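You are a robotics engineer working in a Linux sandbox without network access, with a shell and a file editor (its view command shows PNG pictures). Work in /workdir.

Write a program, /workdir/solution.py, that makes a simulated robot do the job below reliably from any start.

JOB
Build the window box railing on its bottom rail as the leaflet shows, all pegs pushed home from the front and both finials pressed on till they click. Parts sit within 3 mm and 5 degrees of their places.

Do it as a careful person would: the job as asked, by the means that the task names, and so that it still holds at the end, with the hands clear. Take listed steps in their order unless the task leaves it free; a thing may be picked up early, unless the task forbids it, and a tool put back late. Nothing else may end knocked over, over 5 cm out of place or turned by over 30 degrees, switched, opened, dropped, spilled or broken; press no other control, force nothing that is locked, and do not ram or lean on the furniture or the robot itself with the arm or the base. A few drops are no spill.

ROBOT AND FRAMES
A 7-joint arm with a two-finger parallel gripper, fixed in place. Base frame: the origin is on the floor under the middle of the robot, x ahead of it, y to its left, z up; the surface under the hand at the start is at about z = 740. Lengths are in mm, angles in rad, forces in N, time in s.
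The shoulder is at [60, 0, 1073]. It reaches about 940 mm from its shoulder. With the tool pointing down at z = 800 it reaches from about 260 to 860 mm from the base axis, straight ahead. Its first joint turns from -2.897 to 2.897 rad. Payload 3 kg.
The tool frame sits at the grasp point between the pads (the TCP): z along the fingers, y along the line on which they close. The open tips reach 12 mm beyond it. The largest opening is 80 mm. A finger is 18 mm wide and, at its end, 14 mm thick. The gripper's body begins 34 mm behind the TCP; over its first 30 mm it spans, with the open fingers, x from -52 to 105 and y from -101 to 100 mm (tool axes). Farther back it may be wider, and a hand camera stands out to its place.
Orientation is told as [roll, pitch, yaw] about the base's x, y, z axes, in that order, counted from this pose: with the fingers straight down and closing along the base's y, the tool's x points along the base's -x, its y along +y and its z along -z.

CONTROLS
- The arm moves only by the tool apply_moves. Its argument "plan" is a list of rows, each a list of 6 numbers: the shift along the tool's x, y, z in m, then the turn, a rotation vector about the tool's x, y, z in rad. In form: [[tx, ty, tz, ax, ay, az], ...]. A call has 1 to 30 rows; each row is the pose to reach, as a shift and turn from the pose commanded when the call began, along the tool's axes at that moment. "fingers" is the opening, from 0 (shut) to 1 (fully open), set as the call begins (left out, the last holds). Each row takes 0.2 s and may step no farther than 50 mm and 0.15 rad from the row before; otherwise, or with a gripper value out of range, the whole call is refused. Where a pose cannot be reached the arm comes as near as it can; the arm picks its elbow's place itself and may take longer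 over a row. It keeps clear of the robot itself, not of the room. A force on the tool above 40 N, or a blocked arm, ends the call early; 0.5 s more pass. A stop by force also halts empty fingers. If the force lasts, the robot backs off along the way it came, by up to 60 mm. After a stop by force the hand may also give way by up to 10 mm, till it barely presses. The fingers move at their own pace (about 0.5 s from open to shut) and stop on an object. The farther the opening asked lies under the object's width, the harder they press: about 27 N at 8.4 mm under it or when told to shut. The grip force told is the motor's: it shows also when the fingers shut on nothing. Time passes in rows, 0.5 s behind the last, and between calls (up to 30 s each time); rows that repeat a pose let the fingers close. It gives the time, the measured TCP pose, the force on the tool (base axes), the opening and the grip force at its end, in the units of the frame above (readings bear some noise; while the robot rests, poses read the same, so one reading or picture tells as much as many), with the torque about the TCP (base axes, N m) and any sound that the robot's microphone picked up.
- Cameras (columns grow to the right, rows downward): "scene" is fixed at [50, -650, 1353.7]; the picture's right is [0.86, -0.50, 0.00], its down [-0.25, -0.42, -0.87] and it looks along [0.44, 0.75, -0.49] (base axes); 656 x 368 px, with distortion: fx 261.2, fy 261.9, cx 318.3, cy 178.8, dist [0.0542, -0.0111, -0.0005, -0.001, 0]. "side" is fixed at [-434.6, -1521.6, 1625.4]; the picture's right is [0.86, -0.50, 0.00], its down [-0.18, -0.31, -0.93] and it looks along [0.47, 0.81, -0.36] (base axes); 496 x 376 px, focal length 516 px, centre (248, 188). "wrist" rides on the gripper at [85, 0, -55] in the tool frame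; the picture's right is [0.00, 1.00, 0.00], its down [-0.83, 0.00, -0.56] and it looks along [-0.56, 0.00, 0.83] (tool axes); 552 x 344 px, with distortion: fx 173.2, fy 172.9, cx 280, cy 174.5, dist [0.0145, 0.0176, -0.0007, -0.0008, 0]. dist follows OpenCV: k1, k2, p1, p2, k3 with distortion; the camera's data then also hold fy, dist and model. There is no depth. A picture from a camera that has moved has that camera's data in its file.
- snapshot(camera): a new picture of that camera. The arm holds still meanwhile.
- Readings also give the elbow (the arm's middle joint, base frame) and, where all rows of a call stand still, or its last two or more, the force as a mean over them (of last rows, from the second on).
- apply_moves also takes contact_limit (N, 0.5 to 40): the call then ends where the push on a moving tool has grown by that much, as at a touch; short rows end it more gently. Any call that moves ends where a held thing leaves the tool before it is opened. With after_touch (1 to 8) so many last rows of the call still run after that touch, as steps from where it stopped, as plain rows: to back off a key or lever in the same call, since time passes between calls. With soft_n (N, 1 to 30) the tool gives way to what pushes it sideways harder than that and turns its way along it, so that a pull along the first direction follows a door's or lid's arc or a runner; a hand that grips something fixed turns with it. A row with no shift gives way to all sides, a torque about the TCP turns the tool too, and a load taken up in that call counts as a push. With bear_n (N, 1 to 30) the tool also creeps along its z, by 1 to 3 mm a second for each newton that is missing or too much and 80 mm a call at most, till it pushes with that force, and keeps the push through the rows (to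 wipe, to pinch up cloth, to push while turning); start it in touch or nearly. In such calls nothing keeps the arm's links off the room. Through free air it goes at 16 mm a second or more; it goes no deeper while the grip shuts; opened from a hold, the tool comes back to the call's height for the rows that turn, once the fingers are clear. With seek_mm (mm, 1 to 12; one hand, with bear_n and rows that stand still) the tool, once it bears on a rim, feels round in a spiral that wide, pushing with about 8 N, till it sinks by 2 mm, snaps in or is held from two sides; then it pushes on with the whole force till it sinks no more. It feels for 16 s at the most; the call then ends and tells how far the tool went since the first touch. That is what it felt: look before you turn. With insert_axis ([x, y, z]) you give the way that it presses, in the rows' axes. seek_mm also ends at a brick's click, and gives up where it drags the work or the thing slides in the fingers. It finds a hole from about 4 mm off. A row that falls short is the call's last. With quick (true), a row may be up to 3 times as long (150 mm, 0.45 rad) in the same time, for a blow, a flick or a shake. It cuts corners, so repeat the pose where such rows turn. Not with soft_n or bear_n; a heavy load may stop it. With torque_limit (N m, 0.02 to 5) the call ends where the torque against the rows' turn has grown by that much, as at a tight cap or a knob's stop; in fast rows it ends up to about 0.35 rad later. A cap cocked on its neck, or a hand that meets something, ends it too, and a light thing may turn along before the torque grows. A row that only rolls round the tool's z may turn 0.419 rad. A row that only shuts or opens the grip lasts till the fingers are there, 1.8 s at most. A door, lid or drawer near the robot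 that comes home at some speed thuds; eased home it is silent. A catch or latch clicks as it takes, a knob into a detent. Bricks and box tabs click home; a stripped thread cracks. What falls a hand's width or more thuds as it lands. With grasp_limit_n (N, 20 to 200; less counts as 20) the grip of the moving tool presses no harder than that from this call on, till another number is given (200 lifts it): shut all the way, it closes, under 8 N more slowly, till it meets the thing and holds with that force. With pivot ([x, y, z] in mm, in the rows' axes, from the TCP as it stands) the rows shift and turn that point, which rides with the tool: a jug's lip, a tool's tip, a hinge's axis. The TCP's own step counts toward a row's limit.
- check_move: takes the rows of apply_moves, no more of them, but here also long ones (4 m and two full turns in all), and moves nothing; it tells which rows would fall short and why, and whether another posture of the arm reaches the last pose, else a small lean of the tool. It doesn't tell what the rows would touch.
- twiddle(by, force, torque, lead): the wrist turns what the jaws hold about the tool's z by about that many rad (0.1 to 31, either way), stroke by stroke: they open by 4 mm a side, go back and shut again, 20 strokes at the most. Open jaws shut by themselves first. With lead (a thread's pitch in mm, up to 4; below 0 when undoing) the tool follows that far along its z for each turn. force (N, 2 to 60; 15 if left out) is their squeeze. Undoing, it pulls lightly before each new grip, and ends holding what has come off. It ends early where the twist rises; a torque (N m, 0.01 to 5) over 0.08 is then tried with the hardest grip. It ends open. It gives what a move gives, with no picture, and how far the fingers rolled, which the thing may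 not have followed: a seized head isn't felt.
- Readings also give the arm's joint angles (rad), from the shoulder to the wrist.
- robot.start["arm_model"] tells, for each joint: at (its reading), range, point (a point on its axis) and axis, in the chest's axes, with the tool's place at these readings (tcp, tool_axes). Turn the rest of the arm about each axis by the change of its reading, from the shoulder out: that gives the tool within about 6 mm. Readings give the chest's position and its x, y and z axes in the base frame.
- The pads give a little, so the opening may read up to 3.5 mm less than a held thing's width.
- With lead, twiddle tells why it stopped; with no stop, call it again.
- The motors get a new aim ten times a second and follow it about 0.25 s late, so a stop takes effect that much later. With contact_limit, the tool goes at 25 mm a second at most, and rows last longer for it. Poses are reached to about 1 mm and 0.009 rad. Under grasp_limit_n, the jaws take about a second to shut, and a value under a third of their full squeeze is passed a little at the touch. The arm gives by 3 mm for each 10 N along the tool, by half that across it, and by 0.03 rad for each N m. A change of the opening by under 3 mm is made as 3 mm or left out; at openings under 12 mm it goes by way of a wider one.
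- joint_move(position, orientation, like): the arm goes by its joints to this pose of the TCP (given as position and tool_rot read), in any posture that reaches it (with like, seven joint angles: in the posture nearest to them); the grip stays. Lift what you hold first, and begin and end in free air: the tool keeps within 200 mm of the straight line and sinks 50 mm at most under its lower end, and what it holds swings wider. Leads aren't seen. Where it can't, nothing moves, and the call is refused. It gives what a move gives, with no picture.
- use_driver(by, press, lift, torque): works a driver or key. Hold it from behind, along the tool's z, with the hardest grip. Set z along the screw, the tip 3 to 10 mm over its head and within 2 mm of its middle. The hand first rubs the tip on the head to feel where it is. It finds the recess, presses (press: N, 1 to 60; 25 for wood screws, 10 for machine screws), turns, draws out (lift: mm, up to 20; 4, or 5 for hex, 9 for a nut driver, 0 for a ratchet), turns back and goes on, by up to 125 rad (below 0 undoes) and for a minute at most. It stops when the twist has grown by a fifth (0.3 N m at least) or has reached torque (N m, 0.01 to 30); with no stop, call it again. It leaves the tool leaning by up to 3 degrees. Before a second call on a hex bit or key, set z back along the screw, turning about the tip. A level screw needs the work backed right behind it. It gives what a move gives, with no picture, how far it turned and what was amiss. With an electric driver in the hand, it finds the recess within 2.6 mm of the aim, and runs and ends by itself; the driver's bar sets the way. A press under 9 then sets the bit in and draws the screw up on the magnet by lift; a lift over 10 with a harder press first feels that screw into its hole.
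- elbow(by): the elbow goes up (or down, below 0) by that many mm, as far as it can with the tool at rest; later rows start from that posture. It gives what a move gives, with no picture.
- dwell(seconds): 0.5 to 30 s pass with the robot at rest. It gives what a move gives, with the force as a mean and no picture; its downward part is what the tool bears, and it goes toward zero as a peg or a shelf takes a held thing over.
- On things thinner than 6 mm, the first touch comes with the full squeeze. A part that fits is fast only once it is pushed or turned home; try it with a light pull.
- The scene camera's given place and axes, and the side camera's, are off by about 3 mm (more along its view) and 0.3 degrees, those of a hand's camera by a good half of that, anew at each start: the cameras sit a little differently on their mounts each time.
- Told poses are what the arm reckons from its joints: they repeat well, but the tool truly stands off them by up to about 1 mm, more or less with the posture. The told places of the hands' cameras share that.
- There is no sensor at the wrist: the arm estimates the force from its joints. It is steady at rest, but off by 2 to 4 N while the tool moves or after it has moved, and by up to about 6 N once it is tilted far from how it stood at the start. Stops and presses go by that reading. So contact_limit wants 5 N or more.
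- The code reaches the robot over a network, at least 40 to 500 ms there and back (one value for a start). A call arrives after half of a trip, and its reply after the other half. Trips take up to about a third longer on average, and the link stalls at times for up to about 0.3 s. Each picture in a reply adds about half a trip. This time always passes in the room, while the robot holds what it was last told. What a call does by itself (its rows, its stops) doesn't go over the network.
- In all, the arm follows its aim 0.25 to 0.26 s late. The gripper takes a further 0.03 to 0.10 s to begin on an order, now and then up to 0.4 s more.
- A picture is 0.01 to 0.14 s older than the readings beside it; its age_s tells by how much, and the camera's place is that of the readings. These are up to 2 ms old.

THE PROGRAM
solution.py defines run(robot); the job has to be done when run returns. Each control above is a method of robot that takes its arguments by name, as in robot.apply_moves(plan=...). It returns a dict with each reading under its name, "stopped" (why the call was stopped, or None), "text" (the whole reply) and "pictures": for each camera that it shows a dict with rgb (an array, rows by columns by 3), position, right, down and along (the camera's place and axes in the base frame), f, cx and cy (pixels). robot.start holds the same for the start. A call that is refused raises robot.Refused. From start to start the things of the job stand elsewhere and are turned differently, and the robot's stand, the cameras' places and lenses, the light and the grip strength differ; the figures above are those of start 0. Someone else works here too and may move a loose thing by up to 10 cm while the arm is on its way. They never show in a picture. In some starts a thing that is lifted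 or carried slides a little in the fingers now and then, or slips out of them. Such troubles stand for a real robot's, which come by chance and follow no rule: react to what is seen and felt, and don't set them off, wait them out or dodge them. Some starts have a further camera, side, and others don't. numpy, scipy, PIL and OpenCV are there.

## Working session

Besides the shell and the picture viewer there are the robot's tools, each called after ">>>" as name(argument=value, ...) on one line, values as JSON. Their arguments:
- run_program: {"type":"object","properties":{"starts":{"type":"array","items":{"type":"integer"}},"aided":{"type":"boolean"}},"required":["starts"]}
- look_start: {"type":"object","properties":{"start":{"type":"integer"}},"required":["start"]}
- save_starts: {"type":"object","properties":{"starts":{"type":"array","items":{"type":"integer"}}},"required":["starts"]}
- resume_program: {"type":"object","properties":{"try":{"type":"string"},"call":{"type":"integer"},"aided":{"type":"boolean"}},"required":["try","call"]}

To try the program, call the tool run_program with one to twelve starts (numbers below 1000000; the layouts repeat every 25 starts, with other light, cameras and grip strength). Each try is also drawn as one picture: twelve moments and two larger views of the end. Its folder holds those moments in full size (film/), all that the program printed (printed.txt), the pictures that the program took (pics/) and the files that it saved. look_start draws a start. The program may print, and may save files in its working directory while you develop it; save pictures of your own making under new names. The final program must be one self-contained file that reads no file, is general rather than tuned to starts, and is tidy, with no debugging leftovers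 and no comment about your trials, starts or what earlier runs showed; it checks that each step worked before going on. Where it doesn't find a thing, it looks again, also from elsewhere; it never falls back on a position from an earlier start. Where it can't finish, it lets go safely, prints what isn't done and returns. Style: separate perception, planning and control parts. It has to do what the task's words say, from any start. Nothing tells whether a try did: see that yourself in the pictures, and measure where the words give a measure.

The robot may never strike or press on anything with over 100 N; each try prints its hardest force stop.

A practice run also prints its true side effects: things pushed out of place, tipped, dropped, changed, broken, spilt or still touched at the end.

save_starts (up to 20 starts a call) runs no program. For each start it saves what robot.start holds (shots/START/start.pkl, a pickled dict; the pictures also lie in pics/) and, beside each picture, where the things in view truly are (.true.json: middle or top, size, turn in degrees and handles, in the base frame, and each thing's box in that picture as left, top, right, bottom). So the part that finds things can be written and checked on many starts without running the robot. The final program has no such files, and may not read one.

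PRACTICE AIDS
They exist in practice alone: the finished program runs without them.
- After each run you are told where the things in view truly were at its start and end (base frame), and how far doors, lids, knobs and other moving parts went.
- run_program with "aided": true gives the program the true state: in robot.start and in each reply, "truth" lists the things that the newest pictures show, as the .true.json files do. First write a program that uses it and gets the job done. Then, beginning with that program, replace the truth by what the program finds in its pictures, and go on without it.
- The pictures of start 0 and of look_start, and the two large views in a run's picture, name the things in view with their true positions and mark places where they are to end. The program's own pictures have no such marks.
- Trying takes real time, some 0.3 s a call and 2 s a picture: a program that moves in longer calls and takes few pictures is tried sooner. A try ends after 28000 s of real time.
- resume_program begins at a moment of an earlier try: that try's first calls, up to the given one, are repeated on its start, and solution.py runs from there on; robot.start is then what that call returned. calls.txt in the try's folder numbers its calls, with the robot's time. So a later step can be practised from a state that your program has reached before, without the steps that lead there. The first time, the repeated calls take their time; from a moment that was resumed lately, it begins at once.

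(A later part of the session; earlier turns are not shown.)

```bash
cd /workdir; ls; wc src/*
```

```text
dev
pics
runs
shots
solution.py
src
start0
v
   316   1591  13494 src/a_geometry.py
   341   2224  17021 src/b_models.py
   549   3458  28096 src/c_perception.py
   440   3050  25622 src/d_planning.py
   396   1945  18665 src/e_control.py
  2042  12268 102898 total
```

```bash
cd /workdir; cat src/e_control.py
```

```text
# ======================================================================================
# CONTROL
# ======================================================================================

BENCH_HEIGHT = 740.0

# Viewpoints: the point looked at, and the camera's distance, elevation and azimuth in degrees.
SURVEY = (((-60, 310, 0), 400, 75, 0), ((-80, 100, 0), 400, 65, 70), ((-60, -260, 0), 380, 68, 75),
          ((170, -320, 0), 390, 70, 55), ((130, -320, 0), 380, 65, 0), ((-130, -300, 0), 350, 85, 0),
          ((110, -330, 0), 390, 72, -65), ((-90, -200, 0), 390, 65, -70), ((-60, 0, 0), 360, 78, 0))
CLOSE_SEARCH = (((-200, 330, 0), 290, 80, 20), ((120, 330, 0), 380, 72, 0), ((60, 120, 0), 370, 86, -70),
                ((60, -120, 0), 370, 86, 70), ((-80, 130, 20), 290, 55, 0), ((-80, -110, 20), 290, 55, 0),
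                ((-200, -120, 0), 290, 88, 0), ((-70, -330, 0), 250, 60, 20), ((-160, -340, 0), 260, 75, -50),
                ((170, -340, 0), 280, 80, 25))
INSPECTION = (((-20, -170, 150), 270, 35, 20), ((-20, 0, 140), 300, 40, 0), ((-20, 170, 150), 270, 40, 15))

# Where to try when a part misses a mouth, in steps across and along the line the fingers close on.
HOPS = ((0, 0), (0, 0), (1, 0), (-1, 0), (0, 1), (0, -1), (1, 1), (-1, -1), (1, -1), (-1, 1),
        (2, 0), (-2, 0), (2, 1), (-2, -1), (2, -1), (-2, 1), (0, 2), (0, -2), (3, 0), (-3, 0))
TOUCH = 8.0          # the push that counts as a touch, in N
HOME = 2.0           # how far from its place a part may be found
ROUNDS = 14          # how many transfers and setbacks one seat may take


class Setback(Exception):
    """Something did not go as planned; the robot can look again and try anew."""


class Arm:
    """The robot's controls and readings, told in the bench's frame."""

    def __init__(self, robot):
        self.robot, self.reading = robot, robot.start
        self.frame, self.mount = np.eye(4), np.eye(4)
        self.aim = self.tool     # the pose that the arm was last told to hold
        self.clicks, self.tints = 0, []

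    @property
    def tool(self):
        rotation = Rotation.from_euler("xyz", self.reading["tool_rot"]).as_matrix()
        return inverse(self.frame) @ pose(rotation, self.reading["position"]) @ TOOL_DOWN

    @property
    def joints(self):
        return np.array(self.reading["joint angles"])

    @property
    def opening(self):
        return self.reading["gripper_width"]

    def reframe(self, frame):
        self.frame, self.aim = self.frame @ frame, inverse(frame) @ self.aim

    def command(self, control, **arguments):
        """Run a control; True if it ran to its end."""
        try:
            self.reading = control(**arguments)
        except self.robot.Refused as refusal:
            raise Setback(f"a move was refused: {refusal}") from None
        self.clicks += "click" in self.reading["text"]
        return not self.reading["stopped"]

    def slide(self, target, step, **limits):
        """Go straight to a pose in rows of a given length; True unless something stops the tool."""
        distance, angle = apart(self.aim, target)
        count = 1 + int(max(distance / step, angle / 0.12))
        for poses in np.array_split(between(self.aim, target, np.arange(1, count + 1) / count), 1 + count // 31):
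            rows = to_twist(inverse(self.aim) @ poses) * np.repeat([1e-3, 1], 3)
            if not self.command(self.robot.apply_moves, plan=rows.tolist(), **limits):
                line = between(self.aim, poses[-1], np.linspace(0, 1, 400))
                distance, angle = apart(self.tool, line)
                self.aim = line[np.argmin(distance + 30 * angle)] if distance.min() < 4 else self.tool
                return False
            self.aim = poses[-1]
        return True

    def go(self, target, step=30.0):
        """Go straight through free air."""
        if not self.slide(target, step) or apart(self.tool, target)[0] > 12:
            raise Setback(f"the arm was stopped: {self.reading['stopped']}")

    def line_up(self, target):
        """Go to a pose, and make up for it if the arm sags or has drifted."""
        self.go(target, 12.0)
        if apart(self.tool, target)[0] > 1.0:
            self.go(moved(self.aim, (target - self.tool)[:3, 3] * 0.8))

    def feel(self, target, way, force, step=3.0, beyond=0.0):
        """Go along a way till level with a pose, or till a push bars it; gives how far short the tool stops."""
        short = (target - self.tool)[:3, 3] @ way
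        end = moved(self.aim, (short + beyond) * way)
        for attempt in range(6):
            arrived = self.slide(end, step, contact_limit=force)
            before, short = short, (target - self.tool)[:3, 3] @ way
            if arrived or short < 0.3 or (attempt and before - short < 0.8):
                break
        return short

    def swing(self, tool, joints):
        """Go by the joints to a posture."""
        told = self.frame @ tool
        orientation = Rotation.from_matrix((told @ TOOL_DOWN)[:3, :3]).as_euler("xyz")
        arrived = self.command(self.robot.joint_move, position=told[:3, 3].tolist(),
                               orientation=orientation.tolist(), like=joints.tolist())
        self.aim = tool if arrived else self.tool
        if not arrived:
            raise Setback(f"the arm was stopped: {self.reading['stopped']}")

    def set_fingers(self, opening):
        self.command(self.robot.apply_moves, plan=[[0.0] * 6], fingers=float(np.clip(opening / WIDEST, 0, 1)))

    def view_of(self, picture):
        self.tints.append(colour_cast(picture["rgb"]))
        hand = [Body(HAND_BODY, self.tool)] + [Body(FINGER, jaw) for jaw in jaws(self.tool, self.opening)]
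        view = View(picture, hand, np.median(self.tints[:12], 0))
        view.pose = inverse(self.frame) @ view.pose @ self.mount
        return view

    def look(self):
        return self.view_of(self.robot.snapshot(camera="wrist")["pictures"]["wrist"])


class Builder:
    """Carries out the leaflet's steps, checking each one."""

    def __init__(self, robot):
        self.arm = Arm(robot)
        self.random = np.random.default_rng(1)
        self.scene = Scene(self.random)
        self.planner = None
        self.held, self.grip, self.width = None, None, 0.0
        self.filled = {}

    # ---- getting about

    def move_frame(self, bench, views=()):
        """Adopt a better pose of the bench, given in the present frame."""
        self.arm.reframe(bench)
        for view in views:
            view.reframe(bench)
        self.planner = Planner(Kinematics(self.arm.robot.start, self.arm.frame), self.scene.parts, self.random)

    def travel(self, tool, joints):
        """Take the hand, with what it holds, clear of everything to a pose in a posture near the one given."""
        arm = self.arm
        if self.planner.in_line(arm.joints, tool, joints):
            return arm.go(tool, 12.0)
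        load = self.held and self.held.kind.boxes.at(self.grip)
        postures = self.planner.route(arm.joints, self.planner.posture(tool, joints), arm.opening, load, self.held)
        if postures is None:
            raise Setback("there is no free way for the arm")
        frames = self.planner.arm.forward(postures)
        if apart(arm.tool, frames[0])[0] > 5:
            arm.go(frames[0])
        for frame, posture in zip(frames[1:], postures[1:]):
            arm.swing(frame, posture)
        arm.go(tool, 22.0)

    # ---- looking

    def views_from(self, viewpoints):
        """Pictures from those of some viewpoints that the empty hand can get to."""
        views = []
        for spot in viewpoints:
            if vantage := self.planner.vantage(*spot, self.arm.joints):
                with suppress(Setback):
                    self.travel(vantage.tool, vantage.joints)
                    if self.arm.opening < WIDEST - 5:
                        self.arm.set_fingers(WIDEST)
                    views.append(self.arm.look())
        if not views:
            raise Setback("the camera cannot get a view")
        return views

    def find_bench(self):
        """Find the bench, calibrate the wrist camera on it and find the things on it."""
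        pictures = self.arm.robot.start["pictures"]
        views = [self.arm.view_of(pictures["wrist"]), View(pictures["scene"])]
        for _ in range(3):
            self.move_frame(locate_bench(views, BENCH_HEIGHT, self.random)[0])
            views = self.views_from(SURVEY)
            found, _ = Backdrop(views, []).best_poses(np.eye(4)[None], *bench_pattern(self.random, 600, 12),
                                                      np.array([60, 60, 0, 0, 0, 0.12]), self.random)
            self.move_frame(found[0], views)
            bench, self.arm.mount, match = calibrate(views, FIXED)
            self.move_frame(bench)
            print("bench", match, to_twist(self.arm.frame), to_twist(self.arm.mount))
            if match > 0.55:
                return self.scene.update(views)
            for view in views:
                view.reframe(inverse(self.arm.frame))
            self.move_frame(inverse(self.arm.frame))
            self.arm.mount = np.eye(4)
        raise Setback("the bottom rail is not found")

    def survey(self, wanted=None):
        """Look over the whole bench, and more closely if a part of the wanted kind is not seen."""
        views = self.views_from(SURVEY)
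        self.scene.update(views)
        if wanted and self.scene.missing(wanted):
            self.scene.update(views + self.views_from(CLOSE_SEARCH))
        self.filled = {seat: part for seat, part in self.filled.items() if part in self.scene.parts}

    def check(self, part, doubt=1.5):
        """See where a part is: from where the hand stands or, failing that, from two more sides."""
        view = self.arm.look()
        if not self.scene.confirm(part, [view], doubt):
            print("doubt", likeness(part, [view], self.scene.bodies))
            spots = [(part.pose[:3, 3], 210, 55, azimuth) for azimuth in (-30, 30)]
            if not self.scene.confirm(part, self.views_from(spots), doubt):
                self.scene.parts.remove(part)
                raise Setback(f"the {part.kind.name} is not where it should be")

    # ---- handling

    def pick(self, transfer):
        """Take a part up; False if it lies otherwise than was planned for."""
        arm, part, hold, planned = self.arm, transfer.part, transfer.pick, transfer.part.pose
        grasp = inverse(planned) @ hold.tool
        arm.set_fingers(self.planner.opening(hold.tool, hold.width, part))
        self.travel(hold.tool @ shift(z=-STAND_OFF), hold.joints)
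        view = arm.look()
        if not self.scene.confirm(part, [view]):
            print("doubt", likeness(part, [view], self.scene.bodies))
            self.scene.parts.remove(part)
            raise Setback(f"the {part.kind.name} is not where it was")
        if part.kind is POST:
            self.scene.tell_ends(part, view)
        print("confirm", to_twist(inverse(planned) @ part.pose), likeness(part, [view], self.scene.bodies))
        distance, angle = apart(planned, part.pose)
        if distance > 4 or angle > 0.1:
            return False
        tool = part.pose @ grasp
        arm.line_up(tool @ shift(z=-26))
        if arm.feel(tool, tool[:3, 2], TOUCH) > 2.5:
            self.let_go(arm.opening)
            raise Setback(f"the fingers met something at the {part.kind.name}")
        arm.set_fingers(0)
        if -4 < arm.opening - hold.width < 2:
            grasp = grasp @ from_twist(to_twist(inverse(tool) @ arm.tool) * [1, 0, 1, 0, 1, 0])
        elif transfer.seat is None and 6 < arm.opening < hold.width:
            grasp = settled_grasp(part.kind, grasp, arm.opening)
        else:
            self.let_go(max(hold.width, arm.opening) + 8)
            raise Setback(f"the fingers missed the {part.kind.name}")
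        self.held, self.grip, self.width = part, inverse(grasp), arm.opening + 0.7
        arm.go(moved(arm.aim, transfer.lift), 8.0)
        return True

    def let_go(self, opening):
        """Open the fingers and draw them back."""
        self.arm.set_fingers(opening)
        self.held = None
        self.arm.go(self.arm.aim @ shift(z=-STAND_OFF), 10.0)

    def check_grip(self):
        """See how the held part sits in the fingers now; gives how far it has shifted."""
        arm, part = self.arm, self.held
        if arm.opening < min(self.width / 2, self.width - 5):
            raise Setback(f"the {part.kind.name} has slipped out")
        part.pose, before = arm.tool @ self.grip, self.grip
        view = arm.look()
        self.scene.in_hand(part, arm.tool, view)
        self.grip = inverse(arm.tool) @ part.pose
        print("grip", to_twist(self.grip @ inverse(before)), likeness(part, [view], self.scene.bodies))
        return np.linalg.norm(place(self.grip, part.shape.vertices) - place(before, part.shape.vertices), axis=1).max()

    def bring(self, seat, joints):
        """Carry the held part to the mouth of a seat; gives the pose that the part is to be let go at."""
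        for _ in range(4):
            put = self.planner.put(self.held, self.grip, self.width, seat, joints)
            if put is None:
                break
            goal, joints = put.tool @ self.grip, put.joints
            self.travel(moved(put.tool, seat.travel), put.joints)
            if self.check_grip() < 4:
                return goal
        raise Setback(f"the {self.held.kind.name} cannot be put in with this grip")

    def put(self, seat, joints):
        """Put the held part in a seat, feeling for the mouth, and see that it stays."""
        arm, part = self.arm, self.held
        goal, stroke = self.bring(seat, joints), seat.depth - seat.short
        across = unit(cross(arm.tool[:3, 1], seat.way))
        for hop in HOPS if stroke else HOPS[:1]:
            tool = moved(goal, seat.catch * (hop[0] * across + hop[1] * cross(seat.way, across))) @ inverse(self.grip)
            arm.line_up(moved(tool, seat.travel))
            short = arm.feel(tool, seat.way, TOUCH, beyond=0.0 if seat.short else 3.0)
            if 1.5 < short < stroke - 2.5:
                short = arm.feel(tool, seat.way, seat.force, beyond=0.0 if seat.short else 3.0)
            print("put", hop, round(short, 1))
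            if short < max(5.0, 0.4 * stroke):
                break
            arm.go(moved(arm.aim, seat.travel + short * seat.way), 8.0)
            self.check_grip()
        else:
            raise Setback(f"the {part.kind.name} does not go in")
        part.pose = moved(goal, -max(short, 0) * seat.way) if stroke else arm.tool @ self.grip
        self.let_go(self.planner.opening(arm.tool, self.width, part))
        self.check(part)
        print("placed", to_twist(inverse(goal) @ part.pose))

    def set_down(self):
        """Put the held part on a free spot."""
        plan = self.planner.set_down(self.held, self.grip, self.width, self.arm.joints)
        if plan is None:
            raise Setback(f"there is no place for the {self.held.kind.name}")
        self.put(plan[0], plan[1].joints)

    def press(self, part, seat):
        """Press a part home with the shut fingertips."""
        arm, gap = self.arm, max(seat.misfit(part)[0], 0.0)
        home = Seat(moved(seat.pose, (part.pose - seat.pose)[:3, 3] + gap * seat.way), seat.way, hover=8.0)
        hold = self.planner.press(part, home, gap, arm.joints)
        if hold is None:
            raise Setback(f"the {part.kind.name} cannot be pressed")
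        start = moved(hold.tool, -(gap + home.hover) * seat.way)
        arm.set_fingers(0)
        self.travel(start @ shift(z=-20), hold.joints)
        arm.line_up(start)
        for force in (10, 20, 30, 38):
            short = arm.feel(hold.tool, seat.way, force, 2.0, beyond=8.0)
            print("press", force, round(short, 1), arm.clicks)
        part.pose = moved(part.pose, (gap - max(short, 0)) * seat.way)
        arm.go(moved(arm.aim, -home.hover * seat.way), 8.0)
        arm.go(arm.aim @ shift(z=-STAND_OFF), 15.0)
        arm.set_fingers(40)
        self.check(part)
        print("pressed", seat.misfit(part))

    def recover(self, kind):
        """Get the hand free after a setback, and look again."""
        for _ in range(3):
            if self.held and self.arm.opening < min(self.width / 2, self.width - 5):
                self.scene.parts.remove(self.held)
                self.held = None
            if self.held:
                with suppress(Setback):
                    self.check_grip()
                    self.set_down()
        if self.held:
            raise Setback(f"the {self.held.kind.name} cannot be set down")
        self.survey(kind)

    # ---- the job

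    def advance(self, kind, seat):
        """Do the next thing toward filling a seat."""
        part = next((part for part in self.scene.parts if part.kind is kind and seat.holds(part)), None)
        if part:
            if seat.fast or seat.misfit(part)[0] > HOME:
                self.press(part, seat)
            if seat.misfit(part)[0] < HOME + 1:
                part.built, self.filled[seat] = True, part
            return
        transfer = self.planner.next_transfer(kind, seat)
        if transfer is None:
            raise Setback(f"no {kind.name} can be brought in")
        print("transfer", transfer.part.kind.name, transfer.part.pose[:3, 3], transfer.seat and transfer.seat.pose[:3, 3], round(transfer.cost, 1))
        hold = transfer.pick
        try:
            if self.pick(transfer):
                hold = transfer.put or hold
                self.check_grip()
                self.put(transfer.seat, hold.joints) if transfer.seat else self.set_down()
        except Setback:
            self.planner.shunned.append(hold.tool)
            raise

    def fill(self, kind, seat):
        for _ in range(ROUNDS):
            if seat in self.filled:
                return
            try:
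                self.advance(kind, seat)
            except Setback as setback:
                print("SETBACK", setback)
                self.recover(kind)
        if seat not in self.filled:
            raise Setback(f"the {kind.name} could not be put in its place")

    def build(self):
        self.find_bench()
        for name, kind, seats in STEPS:
            for seat in seats:
                self.fill(kind, seat)
        views = self.views_from(INSPECTION)
        for seat, part in self.filled.items():
            ok = self.scene.confirm(part, views, 1.0)
            print("final", part.kind.name, ok, seat.misfit(part), likeness(part, views, self.scene.bodies))


def run(robot):
    Builder(robot).build()
```

```bash
cd /workdir; cat src/b_models.py
```

```text
# ======================================================================================
# MODELS
# The bench frame has its origin on the bench top under the middle of the bottom rail,
# x to the back, y to the left and z up. A part's frame has these axes once it is built in.
# ======================================================================================

OTHER, GREEN, BROWN, TAN, RED, CREAM, BLACK, PAPER, HAND = range(9)

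RAIL_HALF_WIDTH, RAIL_HALF_LENGTH, RAIL_BOTTOM, RAIL_TOP = 22.0, 230.0, 18.0, 62.0
POST_YS = (200.0, -200.0)
SLOT_YS = tuple(51.0 * k for k in range(-3, 4))
POST_SHOULDERS, POST_HOLES = (-67.5, 55.5), (-84.5, 70.5)
POST_HEIGHT = RAIL_TOP - POST_SHOULDERS[0]
TOP_RAIL_HEIGHT = POST_HEIGHT + POST_HOLES[1]
BOARD_HEIGHT = RAIL_TOP - 22.0 + 78.0
FINIAL_HEIGHT = POST_HEIGHT + 86.0 + 24.0
PEG_SHOULDER = -12.5
BLOCK_TOP, BLOCK_HOLES = 40.0, ((45.0, -302.0), (45.0, -378.0))
RACK_FLOOR, RACK_TOP = 6.0, 26.0
RACK_SLOTS = tuple(itertools.product((-150.0, -90.0, -30.0, 30.0), (300.0, 370.0)))
CRADLE_YS = tuple(-281.0 - 36.0 * k for k in range(4))
BENCH_LOW, BENCH_HIGH = np.array([-290.0, -435.0]), np.array([303.0, 560.0])

FACE_FRONT, FACE_BACK = turn(-90 * DEG * Y), turn(90 * DEG * Y)
HALF_TURN = turn(np.pi * Z)
TOOL_DOWN = turn(np.pi * Y)
WIDEST, FINGER_TIP = 80.0, 12.2


def both_faces(ring, material, at, half_thickness):
    """The two openings of a hole that runs through a part from front to back."""
    return [Opening(ring, material, at @ side @ FACE_FRONT @ shift(z=half_thickness))
            for side in (np.eye(4), HALF_TURN)]


def bottom_rail_shape():
    solids = [brick((-RAIL_HALF_WIDTH, -RAIL_HALF_LENGTH, RAIL_BOTTOM),
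                    (RAIL_HALF_WIDTH, RAIL_HALF_LENGTH, RAIL_TOP), BROWN)]
    solids += [brick((-55, y - 16, 0), (55, y + 16, 30), TAN) for y in (-130, 130)]
    openings = [Opening(rectangle(5.35, 23.5), BROWN, shift(0, y, RAIL_TOP)) for y in SLOT_YS]
    for y in POST_YS:
        openings.append(Opening(rectangle(8.45, 11.5), BROWN, shift(0, y, RAIL_TOP)))
        openings += both_faces(circle(4.4), BROWN, shift(0, y, POST_HEIGHT + POST_HOLES[0]), RAIL_HALF_WIDTH)
    return Shape(solids, openings)


def post_shape():
    low, high = POST_SHOULDERS
    return Shape(
        [brick((-17, -17, low), (17, 17, high), BROWN, 2.1),
         Loft([rectangle(5, 8, -100.5), rectangle(8, 11, -96.5), rectangle(8, 11, low)], BROWN),
         Loft([rectangle(8, 11, high), rectangle(8, 11, 82), rectangle(5.3, 8.3, 86)], BROWN),
         Loft([circle(4.9, 86), circle(4.9, 97.5), circle(3.2, 100.3)], TAN)],
        [opening for z in POST_HOLES for opening in both_faces(circle(4.5), BROWN, shift(z=z), 8)])


def peg_shape():
    return Shape([Loft([circle(7.9, -30), circle(7.9, PEG_SHOULDER)], TAN, FACE_BACK),
                  Loft([circle(3.8, PEG_SHOULDER), circle(3.8, 26.5), circle(1.3, 30.5)], TAN, FACE_BACK)])


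def board_shape(material, half_cutout):
    """A board with chamfered ends; half_cutout is one side of its motif, from foot to top."""
    motif = [(z, y, 0) for y, z in half_cutout]
    motif += [(z, -y, 0) for y, z in half_cutout[-2:0:-1]]
    return Shape([Loft([rectangle(3.5, 21.5, -78), rectangle(5, 23, -75),
                        rectangle(5, 23, 75), rectangle(3, 21, 78)], material)],
                 both_faces(np.array(motif[::-1], float), material, np.eye(4), 5))


def top_rail_shape():
    openings = []
    for y in POST_YS:
        openings.append(Opening(rectangle(8.5, 11.5), BROWN, shift(0, y, 15)))
        openings += both_faces(circle(4.4), BROWN, shift(y=y), RAIL_HALF_WIDTH)
    openings.append(Opening(rectangle(10, 181), BROWN, shift(z=-15) @ TOOL_DOWN))
    return Shape([brick((-RAIL_HALF_WIDTH, -RAIL_HALF_LENGTH, -15),
                        (RAIL_HALF_WIDTH, RAIL_HALF_LENGTH, 15), BROWN)], openings)


def finial_shape():
    return Shape([Ball(17, (0, 0, 7), RED), Loft([circle(14, -24), circle(14, -7)], RED)])


HEART_MOTIF = ((0, 1), (12.3, 16), (12.3, 23), (6.5, 27.5), (0, 22))
FIR_MOTIF = ((0, -12), (11, -6), (0, 28))

LANDMARKS = [
    bottom_rail_shape(),
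    Shape([brick((19, -405, 0), (71, -275, BLOCK_TOP), TAN)],
          [Opening(rectangle(9, 12), TAN, shift(*hole, BLOCK_TOP)) for hole in BLOCK_HOLES]),
    Shape([brick((-190, y - 10, 0), (-120, y + 10, 12), TAN) for y in (-150, 150)]),
    Shape([brick((-170, 265, 0), (50, 405, RACK_TOP), TAN)]),
]
PEG_TRAY = Shape([brick((-97, -405, 0), (-30, -265, 3), BLACK)]
                 + [brick((-66, y - 7, 3), (-38, y + 7, 19), BLACK) for y in CRADLE_YS])
BENCH_TOP = Shape([brick((*BENCH_LOW, -20), (BENCH_HIGH[0], 1500, 0), GREEN)])
NEIGHBOUR = Shape([brick((-30, 488, 0), (BENCH_HIGH[0], 1500, 160), OTHER),
                   brick((60, 520, 160), (BENCH_HIGH[0], 1500, 340), OTHER)])
FIXTURES = LANDMARKS + [PEG_TRAY, BENCH_TOP, NEIGHBOUR]

HAND_BODY = Shape([brick((-23, -104, -130), (23, 104, -36), HAND)])
FINGER = Shape([Loft([rectangle(9.4, 8.6, -9) + 7.8 * Y, rectangle(9, 7.4, 12) + 6.8 * Y], HAND),
                Loft([rectangle(10.8, 8, -26) + 18.5 * Y, rectangle(9.4, 5, -8) + 12 * Y], HAND),
                Loft([rectangle(10.8, 13, -45) + 13.5 * Y, rectangle(10.8, 8, -24) + 18.5 * Y], HAND)])


FIXED_BOXES = Boxes.between(
    ((*BENCH_LOW, -60), (BENCH_HIGH[0], 1500, 0)),
    ((-RAIL_HALF_WIDTH, -RAIL_HALF_LENGTH, RAIL_BOTTOM), (RAIL_HALF_WIDTH, RAIL_HALF_LENGTH, RAIL_TOP)),
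    *(((-55, y - 16, 0), (55, y + 16, 30)) for y in (-130, 130)),
    *(((-190, y - 10, 0), (-120, y + 10, 12)) for y in (-150, 150)),
    ((19, -405, 0), (71, -275, BLOCK_TOP)),
    ((-170, 265, 0), (50, 405, RACK_TOP)),
    ((-97, -405, 0), (-30, -265, 3)),
    *(((-66, y - 7, 0), (-38, y + 7, 19)) for y in CRADLE_YS),
    ((-30, 488, 0), (BENCH_HIGH[0], 1500, 160)), ((50, 500, 0), (BENCH_HIGH[0], 1500, 360)),
    ((335, 100, -700), (1200, 1500, 1500)), ((560, -1500, -700), (1200, 100, 1500)),
    ((-600, -1500, -700), (1200, -620, 60)), ((-600, -1500, 0), (1200, -720, 300)),
)
UNSEEN_BOXES = Boxes.between(((*BENCH_LOW, 0), (*BENCH_HIGH, 205)), ((200, -300, 0), (320, 320, 275)))

CAMERA = shift(85, 0, -55) @ pose(np.array([Y, -unit([0.83, 0, 0.56]), unit([-0.56, 0, 0.83])]).T)
HAND_BOXES = Boxes.between(
    ((-20, -103, -62), (20, 103, -34), 4), ((-32, -103, -100), (32, 103, -58), 8),
    ((-52, -17, -82), (-20, 17, -45)), ((-47, -90, -165), (47, 47, -100), 15),
) + Boxes.between(((-17, -14, -24), (17, 14, 0))).at(CAMERA) + Boxes.rods(
    np.array([[88.0, 0, -76]]), np.array([[35.0, 0, -105]]), [14.0])
FINGER_BOXES = Boxes.between(((-9.2, 0, -8), (9.2, 14, FINGER_TIP), 1), ((-10.6, 0, -38), (10.6, 26.5, -24), 1)) + (
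    Boxes.between(((-9.8, -12, -39), (9.8, 0, -1.5), 1)).at(shift(0, 14, FINGER_TIP) @ turn(18 * DEG * X)))
PAD_POINTS = np.mgrid[-7.5:8:3, 0:1, -4:12:3].reshape(3, -1).T


def jaws(tools, opening):
    """The poses of the two fingers, each with its pad's face in its own x-z plane."""
    out = pose(position=np.multiply.outer(np.divide(opening, 2), Y))
    return tools @ out, tools @ HALF_TURN @ out


def hand_clearance(tools, opening, obstacles, most=15.0):
    return np.min([HAND_BOXES.at(tools).clearance(obstacles, most)]
                  + [FINGER_BOXES.at(jaw).clearance(obstacles, most) for jaw in jaws(tools, opening)], 0)


def turns_about(axis, count):
    return turn(np.outer(np.arange(count) * 2 * np.pi / count, axis))


def slides(axis, farthest):
    return pose(position=np.outer(np.arange(-farthest, farthest + 1, 6), axis))


@dataclass
class Grasps(Table):
    """Ways to put the hand to a part, in the part's frame."""
    tool: np.ndarray
    width: np.ndarray
    cost: np.ndarray


def pinches(boxes, *families, step=10):
    """Grasps from all sides of a part that leave the hand clear of it and the pads well on it.

    A family is the axis that the fingers close along, the part's width there, the points to
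    aim at, and how far short of them the tool may stay.
    """
    rows = []
    for closing, width, centres, depths in families:
        level = pose(np.array([cross(closing, Z), closing, Z]).T)
        rows += [(shift(*centre) @ level @ spin @ shift(z=-depth), width, depth / 20 + np.linalg.norm(centre) / 300)
                 for centre in centres for depth in depths for spin in turns_about(Y, 360 // step)]
    grasps = Grasps(*map(np.array, zip(*rows)))
    pads = PAD_POINTS @ grasps.tool[:, :3, :3].transpose(0, 2, 1) + grasps.tool[:, None, :3, 3]
    cover = boxes.contain(pads).mean(1)
    grasps.cost += 1 - cover
    return grasps[(cover > 0.13) & (hand_clearance(grasps.tool, grasps.width + 6, boxes) > 2.2)]


def rough_pinches(boxes, tools):
    """Grasps that meet a part at a slant or at its very end: good enough to get it out of a tight spot."""
    tools = tools.reshape(-1, 4, 4)
    points = np.mgrid[-10:11:5, -39:40:1.0, -8:13:5].reshape(3, -1).T
    inside = boxes.contain(points @ tools[:, :3, :3].transpose(0, 2, 1) + tools[:, None, :3, 3])
    grasps = Grasps(tools, 2 * (inside * abs(points[:, 1])).max(1) + 1, np.zeros(len(tools)))
    return grasps[inside.any(1) & (hand_clearance(tools, grasps.width + 6, boxes) > 1.5)]


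def presses_from_above(*points):
    """The shut fingertips set flat on some points."""
    tools = np.array([shift(*point) @ spin @ TOOL_DOWN @ shift(z=-FINGER_TIP)
                      for point in points for spin in turns_about(Z, 8)])
    return Grasps(tools, np.zeros(len(tools)), np.zeros(len(tools)))


def presses_on_head():
    """The foremost edge or corner of the shut fingertips set against a peg's head."""
    tilts = np.arange(10, 51, 10) * DEG
    tools = (turn(np.outer(-tilts, Y))[:, None] @ turns_about(Z, 16) @ TOOL_DOWN).reshape(-1, 4, 4)
    corners = rectangle(9, 14, FINGER_TIP) @ tools[:, :3, :3].transpose(0, 2, 1)
    foremost = corners[..., :1] > corners[..., :1].max(1, keepdims=True) - 0.5
    tools[:, :3, 3] = (-30, 0, -1.5) - (corners * foremost).sum(1) / foremost.sum(1)
    return Grasps(tools, np.zeros(len(tools)), np.repeat(abs(tilts - 0.5), 16) + 1.2 * abs(tools[:, 0, 1]))


@dataclass(eq=False)
class Kind:
    """A kind of part in the kit."""
    name: str
    count: int
    shape: Shape
    boxes: Boxes             # its bulk, for keeping clear of it
    symmetries: np.ndarray   # the turns that leave it as it is
    end_for_end: np.ndarray
    lookalikes: list         # series of further changes of pose that leave it looking much the same
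    rests: list              # the attitudes in which it is found on a level top, the steadiest first
    grasps: Grasps = None
    presses: Grasps = None
    rough: Grasps = None


UPSIDE_DOWN, ON_ITS_SIDE = turn(np.pi * X), turn(90 * DEG * X)


def post_kind():
    low, high = POST_SHOULDERS
    boxes = Boxes.between(((-17, -17, low), (17, 17, high)), ((-8, -11, -100.5), (8, 11, 86)),
                          ((-5, -5, 86), (5, 5, 100.5), 2))
    body = np.outer([-52, -34, -16, 0, 14, 28, 36, 44], Z)
    grasps = pinches(boxes, (X, 34, body, (0, 7, 14)), (Y, 34, body, (0, 7, 14)),
                     (X, 16, [74 * Z, -84 * Z], (0, 5)), (Y, 22, [74 * Z, -84 * Z], (0, 5)))
    level = pinches(boxes, (X, 34, np.outer([-50, -20, 10, 38, 92], Z), (0, 7)), step=20).tool
    return Kind("post", 2, post_shape(), boxes, turns_about(Z, 2), shift(z=low + high) @ UPSIDE_DOWN,
                [slides(Z, 30), turns_about(Z, 24)[:12], slides(Z, 6)], [FACE_FRONT, ON_ITS_SIDE, np.eye(4)],
                grasps, presses_from_above(100.5 * Z), rough_pinches(boxes, turns_about(Z, 16)[:8, None] @ level))


def peg_kind():
    boxes = Boxes.between(((-31.5, -8, -8), (PEG_SHOULDER + 1.5, 8, 8), 7.5), ((PEG_SHOULDER, -4, -4), (30.5, 4, 4), 4))
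    grasps = pinches(boxes, (Y, 16, np.outer([-21, -25], X), (0, 3, 5.5, 8)), step=5)
    level = pinches(boxes, (Y, 16, [-21 * X], (5.5, 8)), step=15).tool
    skews = turn(np.outer([-45, -30, -15, 15, 30, 45], DEG * Z))
    return Kind("peg", 4, peg_shape(), boxes, turns_about(X, 36), HALF_TURN, [], [turn(5 * DEG * Y)],
                grasps, presses_on_head(), rough_pinches(boxes, level[:, None] @ skews))


def board_kind(name, count, material, motif):
    boxes = Boxes.between(((-5, -23, -78), (5, 23, 78)))
    grasps = pinches(boxes, (X, 10, [66 * Z], (0, 4)), (Y, 46, np.outer([66, 45, 0], Z), (0, 9, 13, 17)))
    return Kind(name, count, board_shape(material, motif), boxes, turns_about(Z, 2), UPSIDE_DOWN, [slides(Z, 18)],
                [FACE_FRONT, np.eye(4)], grasps, presses_from_above(78 * Z))


def top_rail_kind():
    boxes = Boxes.between(((-RAIL_HALF_WIDTH, -RAIL_HALF_LENGTH, -15), (RAIL_HALF_WIDTH, RAIL_HALF_LENGTH, 15)))
    grasps = pinches(boxes, (X, 44, np.outer([-24, 0, 24], Y), (0, 6)), step=15)
    return Kind("top rail", 1, top_rail_shape(), boxes, turns_about(Z, 2), UPSIDE_DOWN, [slides(Y, 54)],
                [np.eye(4)], grasps, presses_from_above(15 * Z))


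def finial_kind():
    boxes = Boxes.between(((-17, -17, -10), (17, 17, 24), 17), ((-14, -14, -24), (14, 14, -7), 4))
    return Kind("finial", 2, finial_shape(), boxes, turns_about(Z, 24), UPSIDE_DOWN, [],
                [np.eye(4), turn(85 * DEG * Y)], pinches(boxes, (Y, 34, [7 * Z], (0, 3, 6)), step=5),
                presses_from_above(24 * Z))


def leaflet_kind():
    """The leaflet on its stand: not a part of the kit, but it stands loose on the bench."""
    sheet = shift(-100) @ turn(33 * DEG * Y)
    shape = Shape([Loft([rectangle(2, 212), rectangle(2, 212, 317)], PAPER, sheet), brick((-96, -208, 0), (96, 208, 2), PAPER)])
    boxes = Boxes.between(((-6, -215, 0), (12, 215, 322))).at(sheet) + Boxes.between(
        ((-98, -211, 0), (100, 211, 3)), ((20, -211, 0), (100, 211, 170)))
    return Kind("leaflet", 1, shape, boxes, np.eye(4)[None], np.eye(4), [], [np.eye(4)])


LEAFLET, LEAFLET_PLACE = leaflet_kind(), shift(180)
POST, PEG, TOP_RAIL, FINIAL = post_kind(), peg_kind(), top_rail_kind(), finial_kind()
HEART, FIR = board_kind("heart board", 4, RED, HEART_MOTIF), board_kind("fir board", 3, CREAM, FIR_MOTIF)
KINDS = TOP_RAIL, POST, FINIAL, HEART, FIR, PEG


@dataclass(eq=False)
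class Seat:
    """A place for a part, and how the part gets into it."""
    pose: np.ndarray
    way: np.ndarray = field(default_factory=lambda: -Z)  # the direction in which it goes in
    depth: float = 0.0    # how far it travels from the mouth till it is home
    hover: float = 14.0   # how far before the mouth it is lined up
    short: float = 0.0    # how far from home it is let go, to be pressed home afterwards
    force: float = 7.0    # the push that sets it in
    fast: bool = False    # whether it must be pressed home
    catch: float = 2.5    # how far off the middle the mouth still takes it

    @property
    def travel(self):
        """The shift from where the part is let go back to where it is lined up."""
        return -self.way * (self.depth + self.hover - self.short)

    def backed(self, distance):
        return moved(self.pose, -distance * self.way)

    def misfit(self, part):
        """How far a part is from home: along the way in, across it, and as an angle."""
        offset = (self.pose - part.pose)[:3, 3]
        along = offset @ self.way
        angle = apart(self.pose @ part.kind.symmetries, part.pose)[1].min()
        if len(part.kind.symmetries) > 2:
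            angle = np.arccos(np.clip(self.way @ part.pose[:3, :3] @ self.way, -1, 1))
        return along, np.linalg.norm(offset - along * self.way), angle

    def holds(self, part):
        """Whether a part has entered this seat, home or not."""
        along, across, angle = self.misfit(part)
        return -6 < along < self.depth - 3 and across < 7 and angle < 12 * DEG


def peg_seats(height):
    return [Seat(shift(-RAIL_HALF_WIDTH - PEG_SHOULDER, y, height), X, 43, 6, 22, 14, True) for y in POST_YS]


def board_seats(ys):
    return [Seat(shift(0, y, BOARD_HEIGHT), depth=22, force=12, catch=1.8) for y in ys]


STEPS = (
    ("posts", POST, [Seat(shift(0, y, POST_HEIGHT), depth=33, force=16, catch=3.2) for y in POST_YS]),
    ("lower pegs", PEG, peg_seats(POST_HEIGHT + POST_HOLES[0])),
    ("heart boards", HEART, board_seats(SLOT_YS[::2])),
    ("fir boards", FIR, board_seats(SLOT_YS[1::2])),
    ("top rail", TOP_RAIL, [Seat(shift(z=TOP_RAIL_HEIGHT), depth=45, force=16, catch=3.2)]),
    ("upper pegs", PEG, peg_seats(TOP_RAIL_HEIGHT)),
    ("finials", FINIAL, [Seat(shift(0, y, FINIAL_HEIGHT), depth=14.5, force=14, fast=True) for y in POST_YS]),
)
SEATS = {kind: [seat for _, other, seats in STEPS if other is kind for seat in seats] for kind in KINDS}
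RACK_SEATS = [Seat(shift(x, y, RACK_FLOOR + 78), depth=RACK_TOP - RACK_FLOOR, force=12) for x, y in RACK_SLOTS]
BLOCK_SEATS = [Seat(shift(x, y, BLOCK_TOP - POST_SHOULDERS[0]), depth=33, force=16) for x, y in BLOCK_HOLES]
TRAY_PLACES = [shift(-62.8, y, 20.3) for y in CRADLE_YS]
WORKROOM = Boxes.between(((-125, -262, 0), (75, 262, 270)))
HOLDERS = {POST: BLOCK_SEATS, HEART: RACK_SEATS, FIR: RACK_SEATS, TOP_RAIL: [Seat(shift(-164, 0, 27))]}
```

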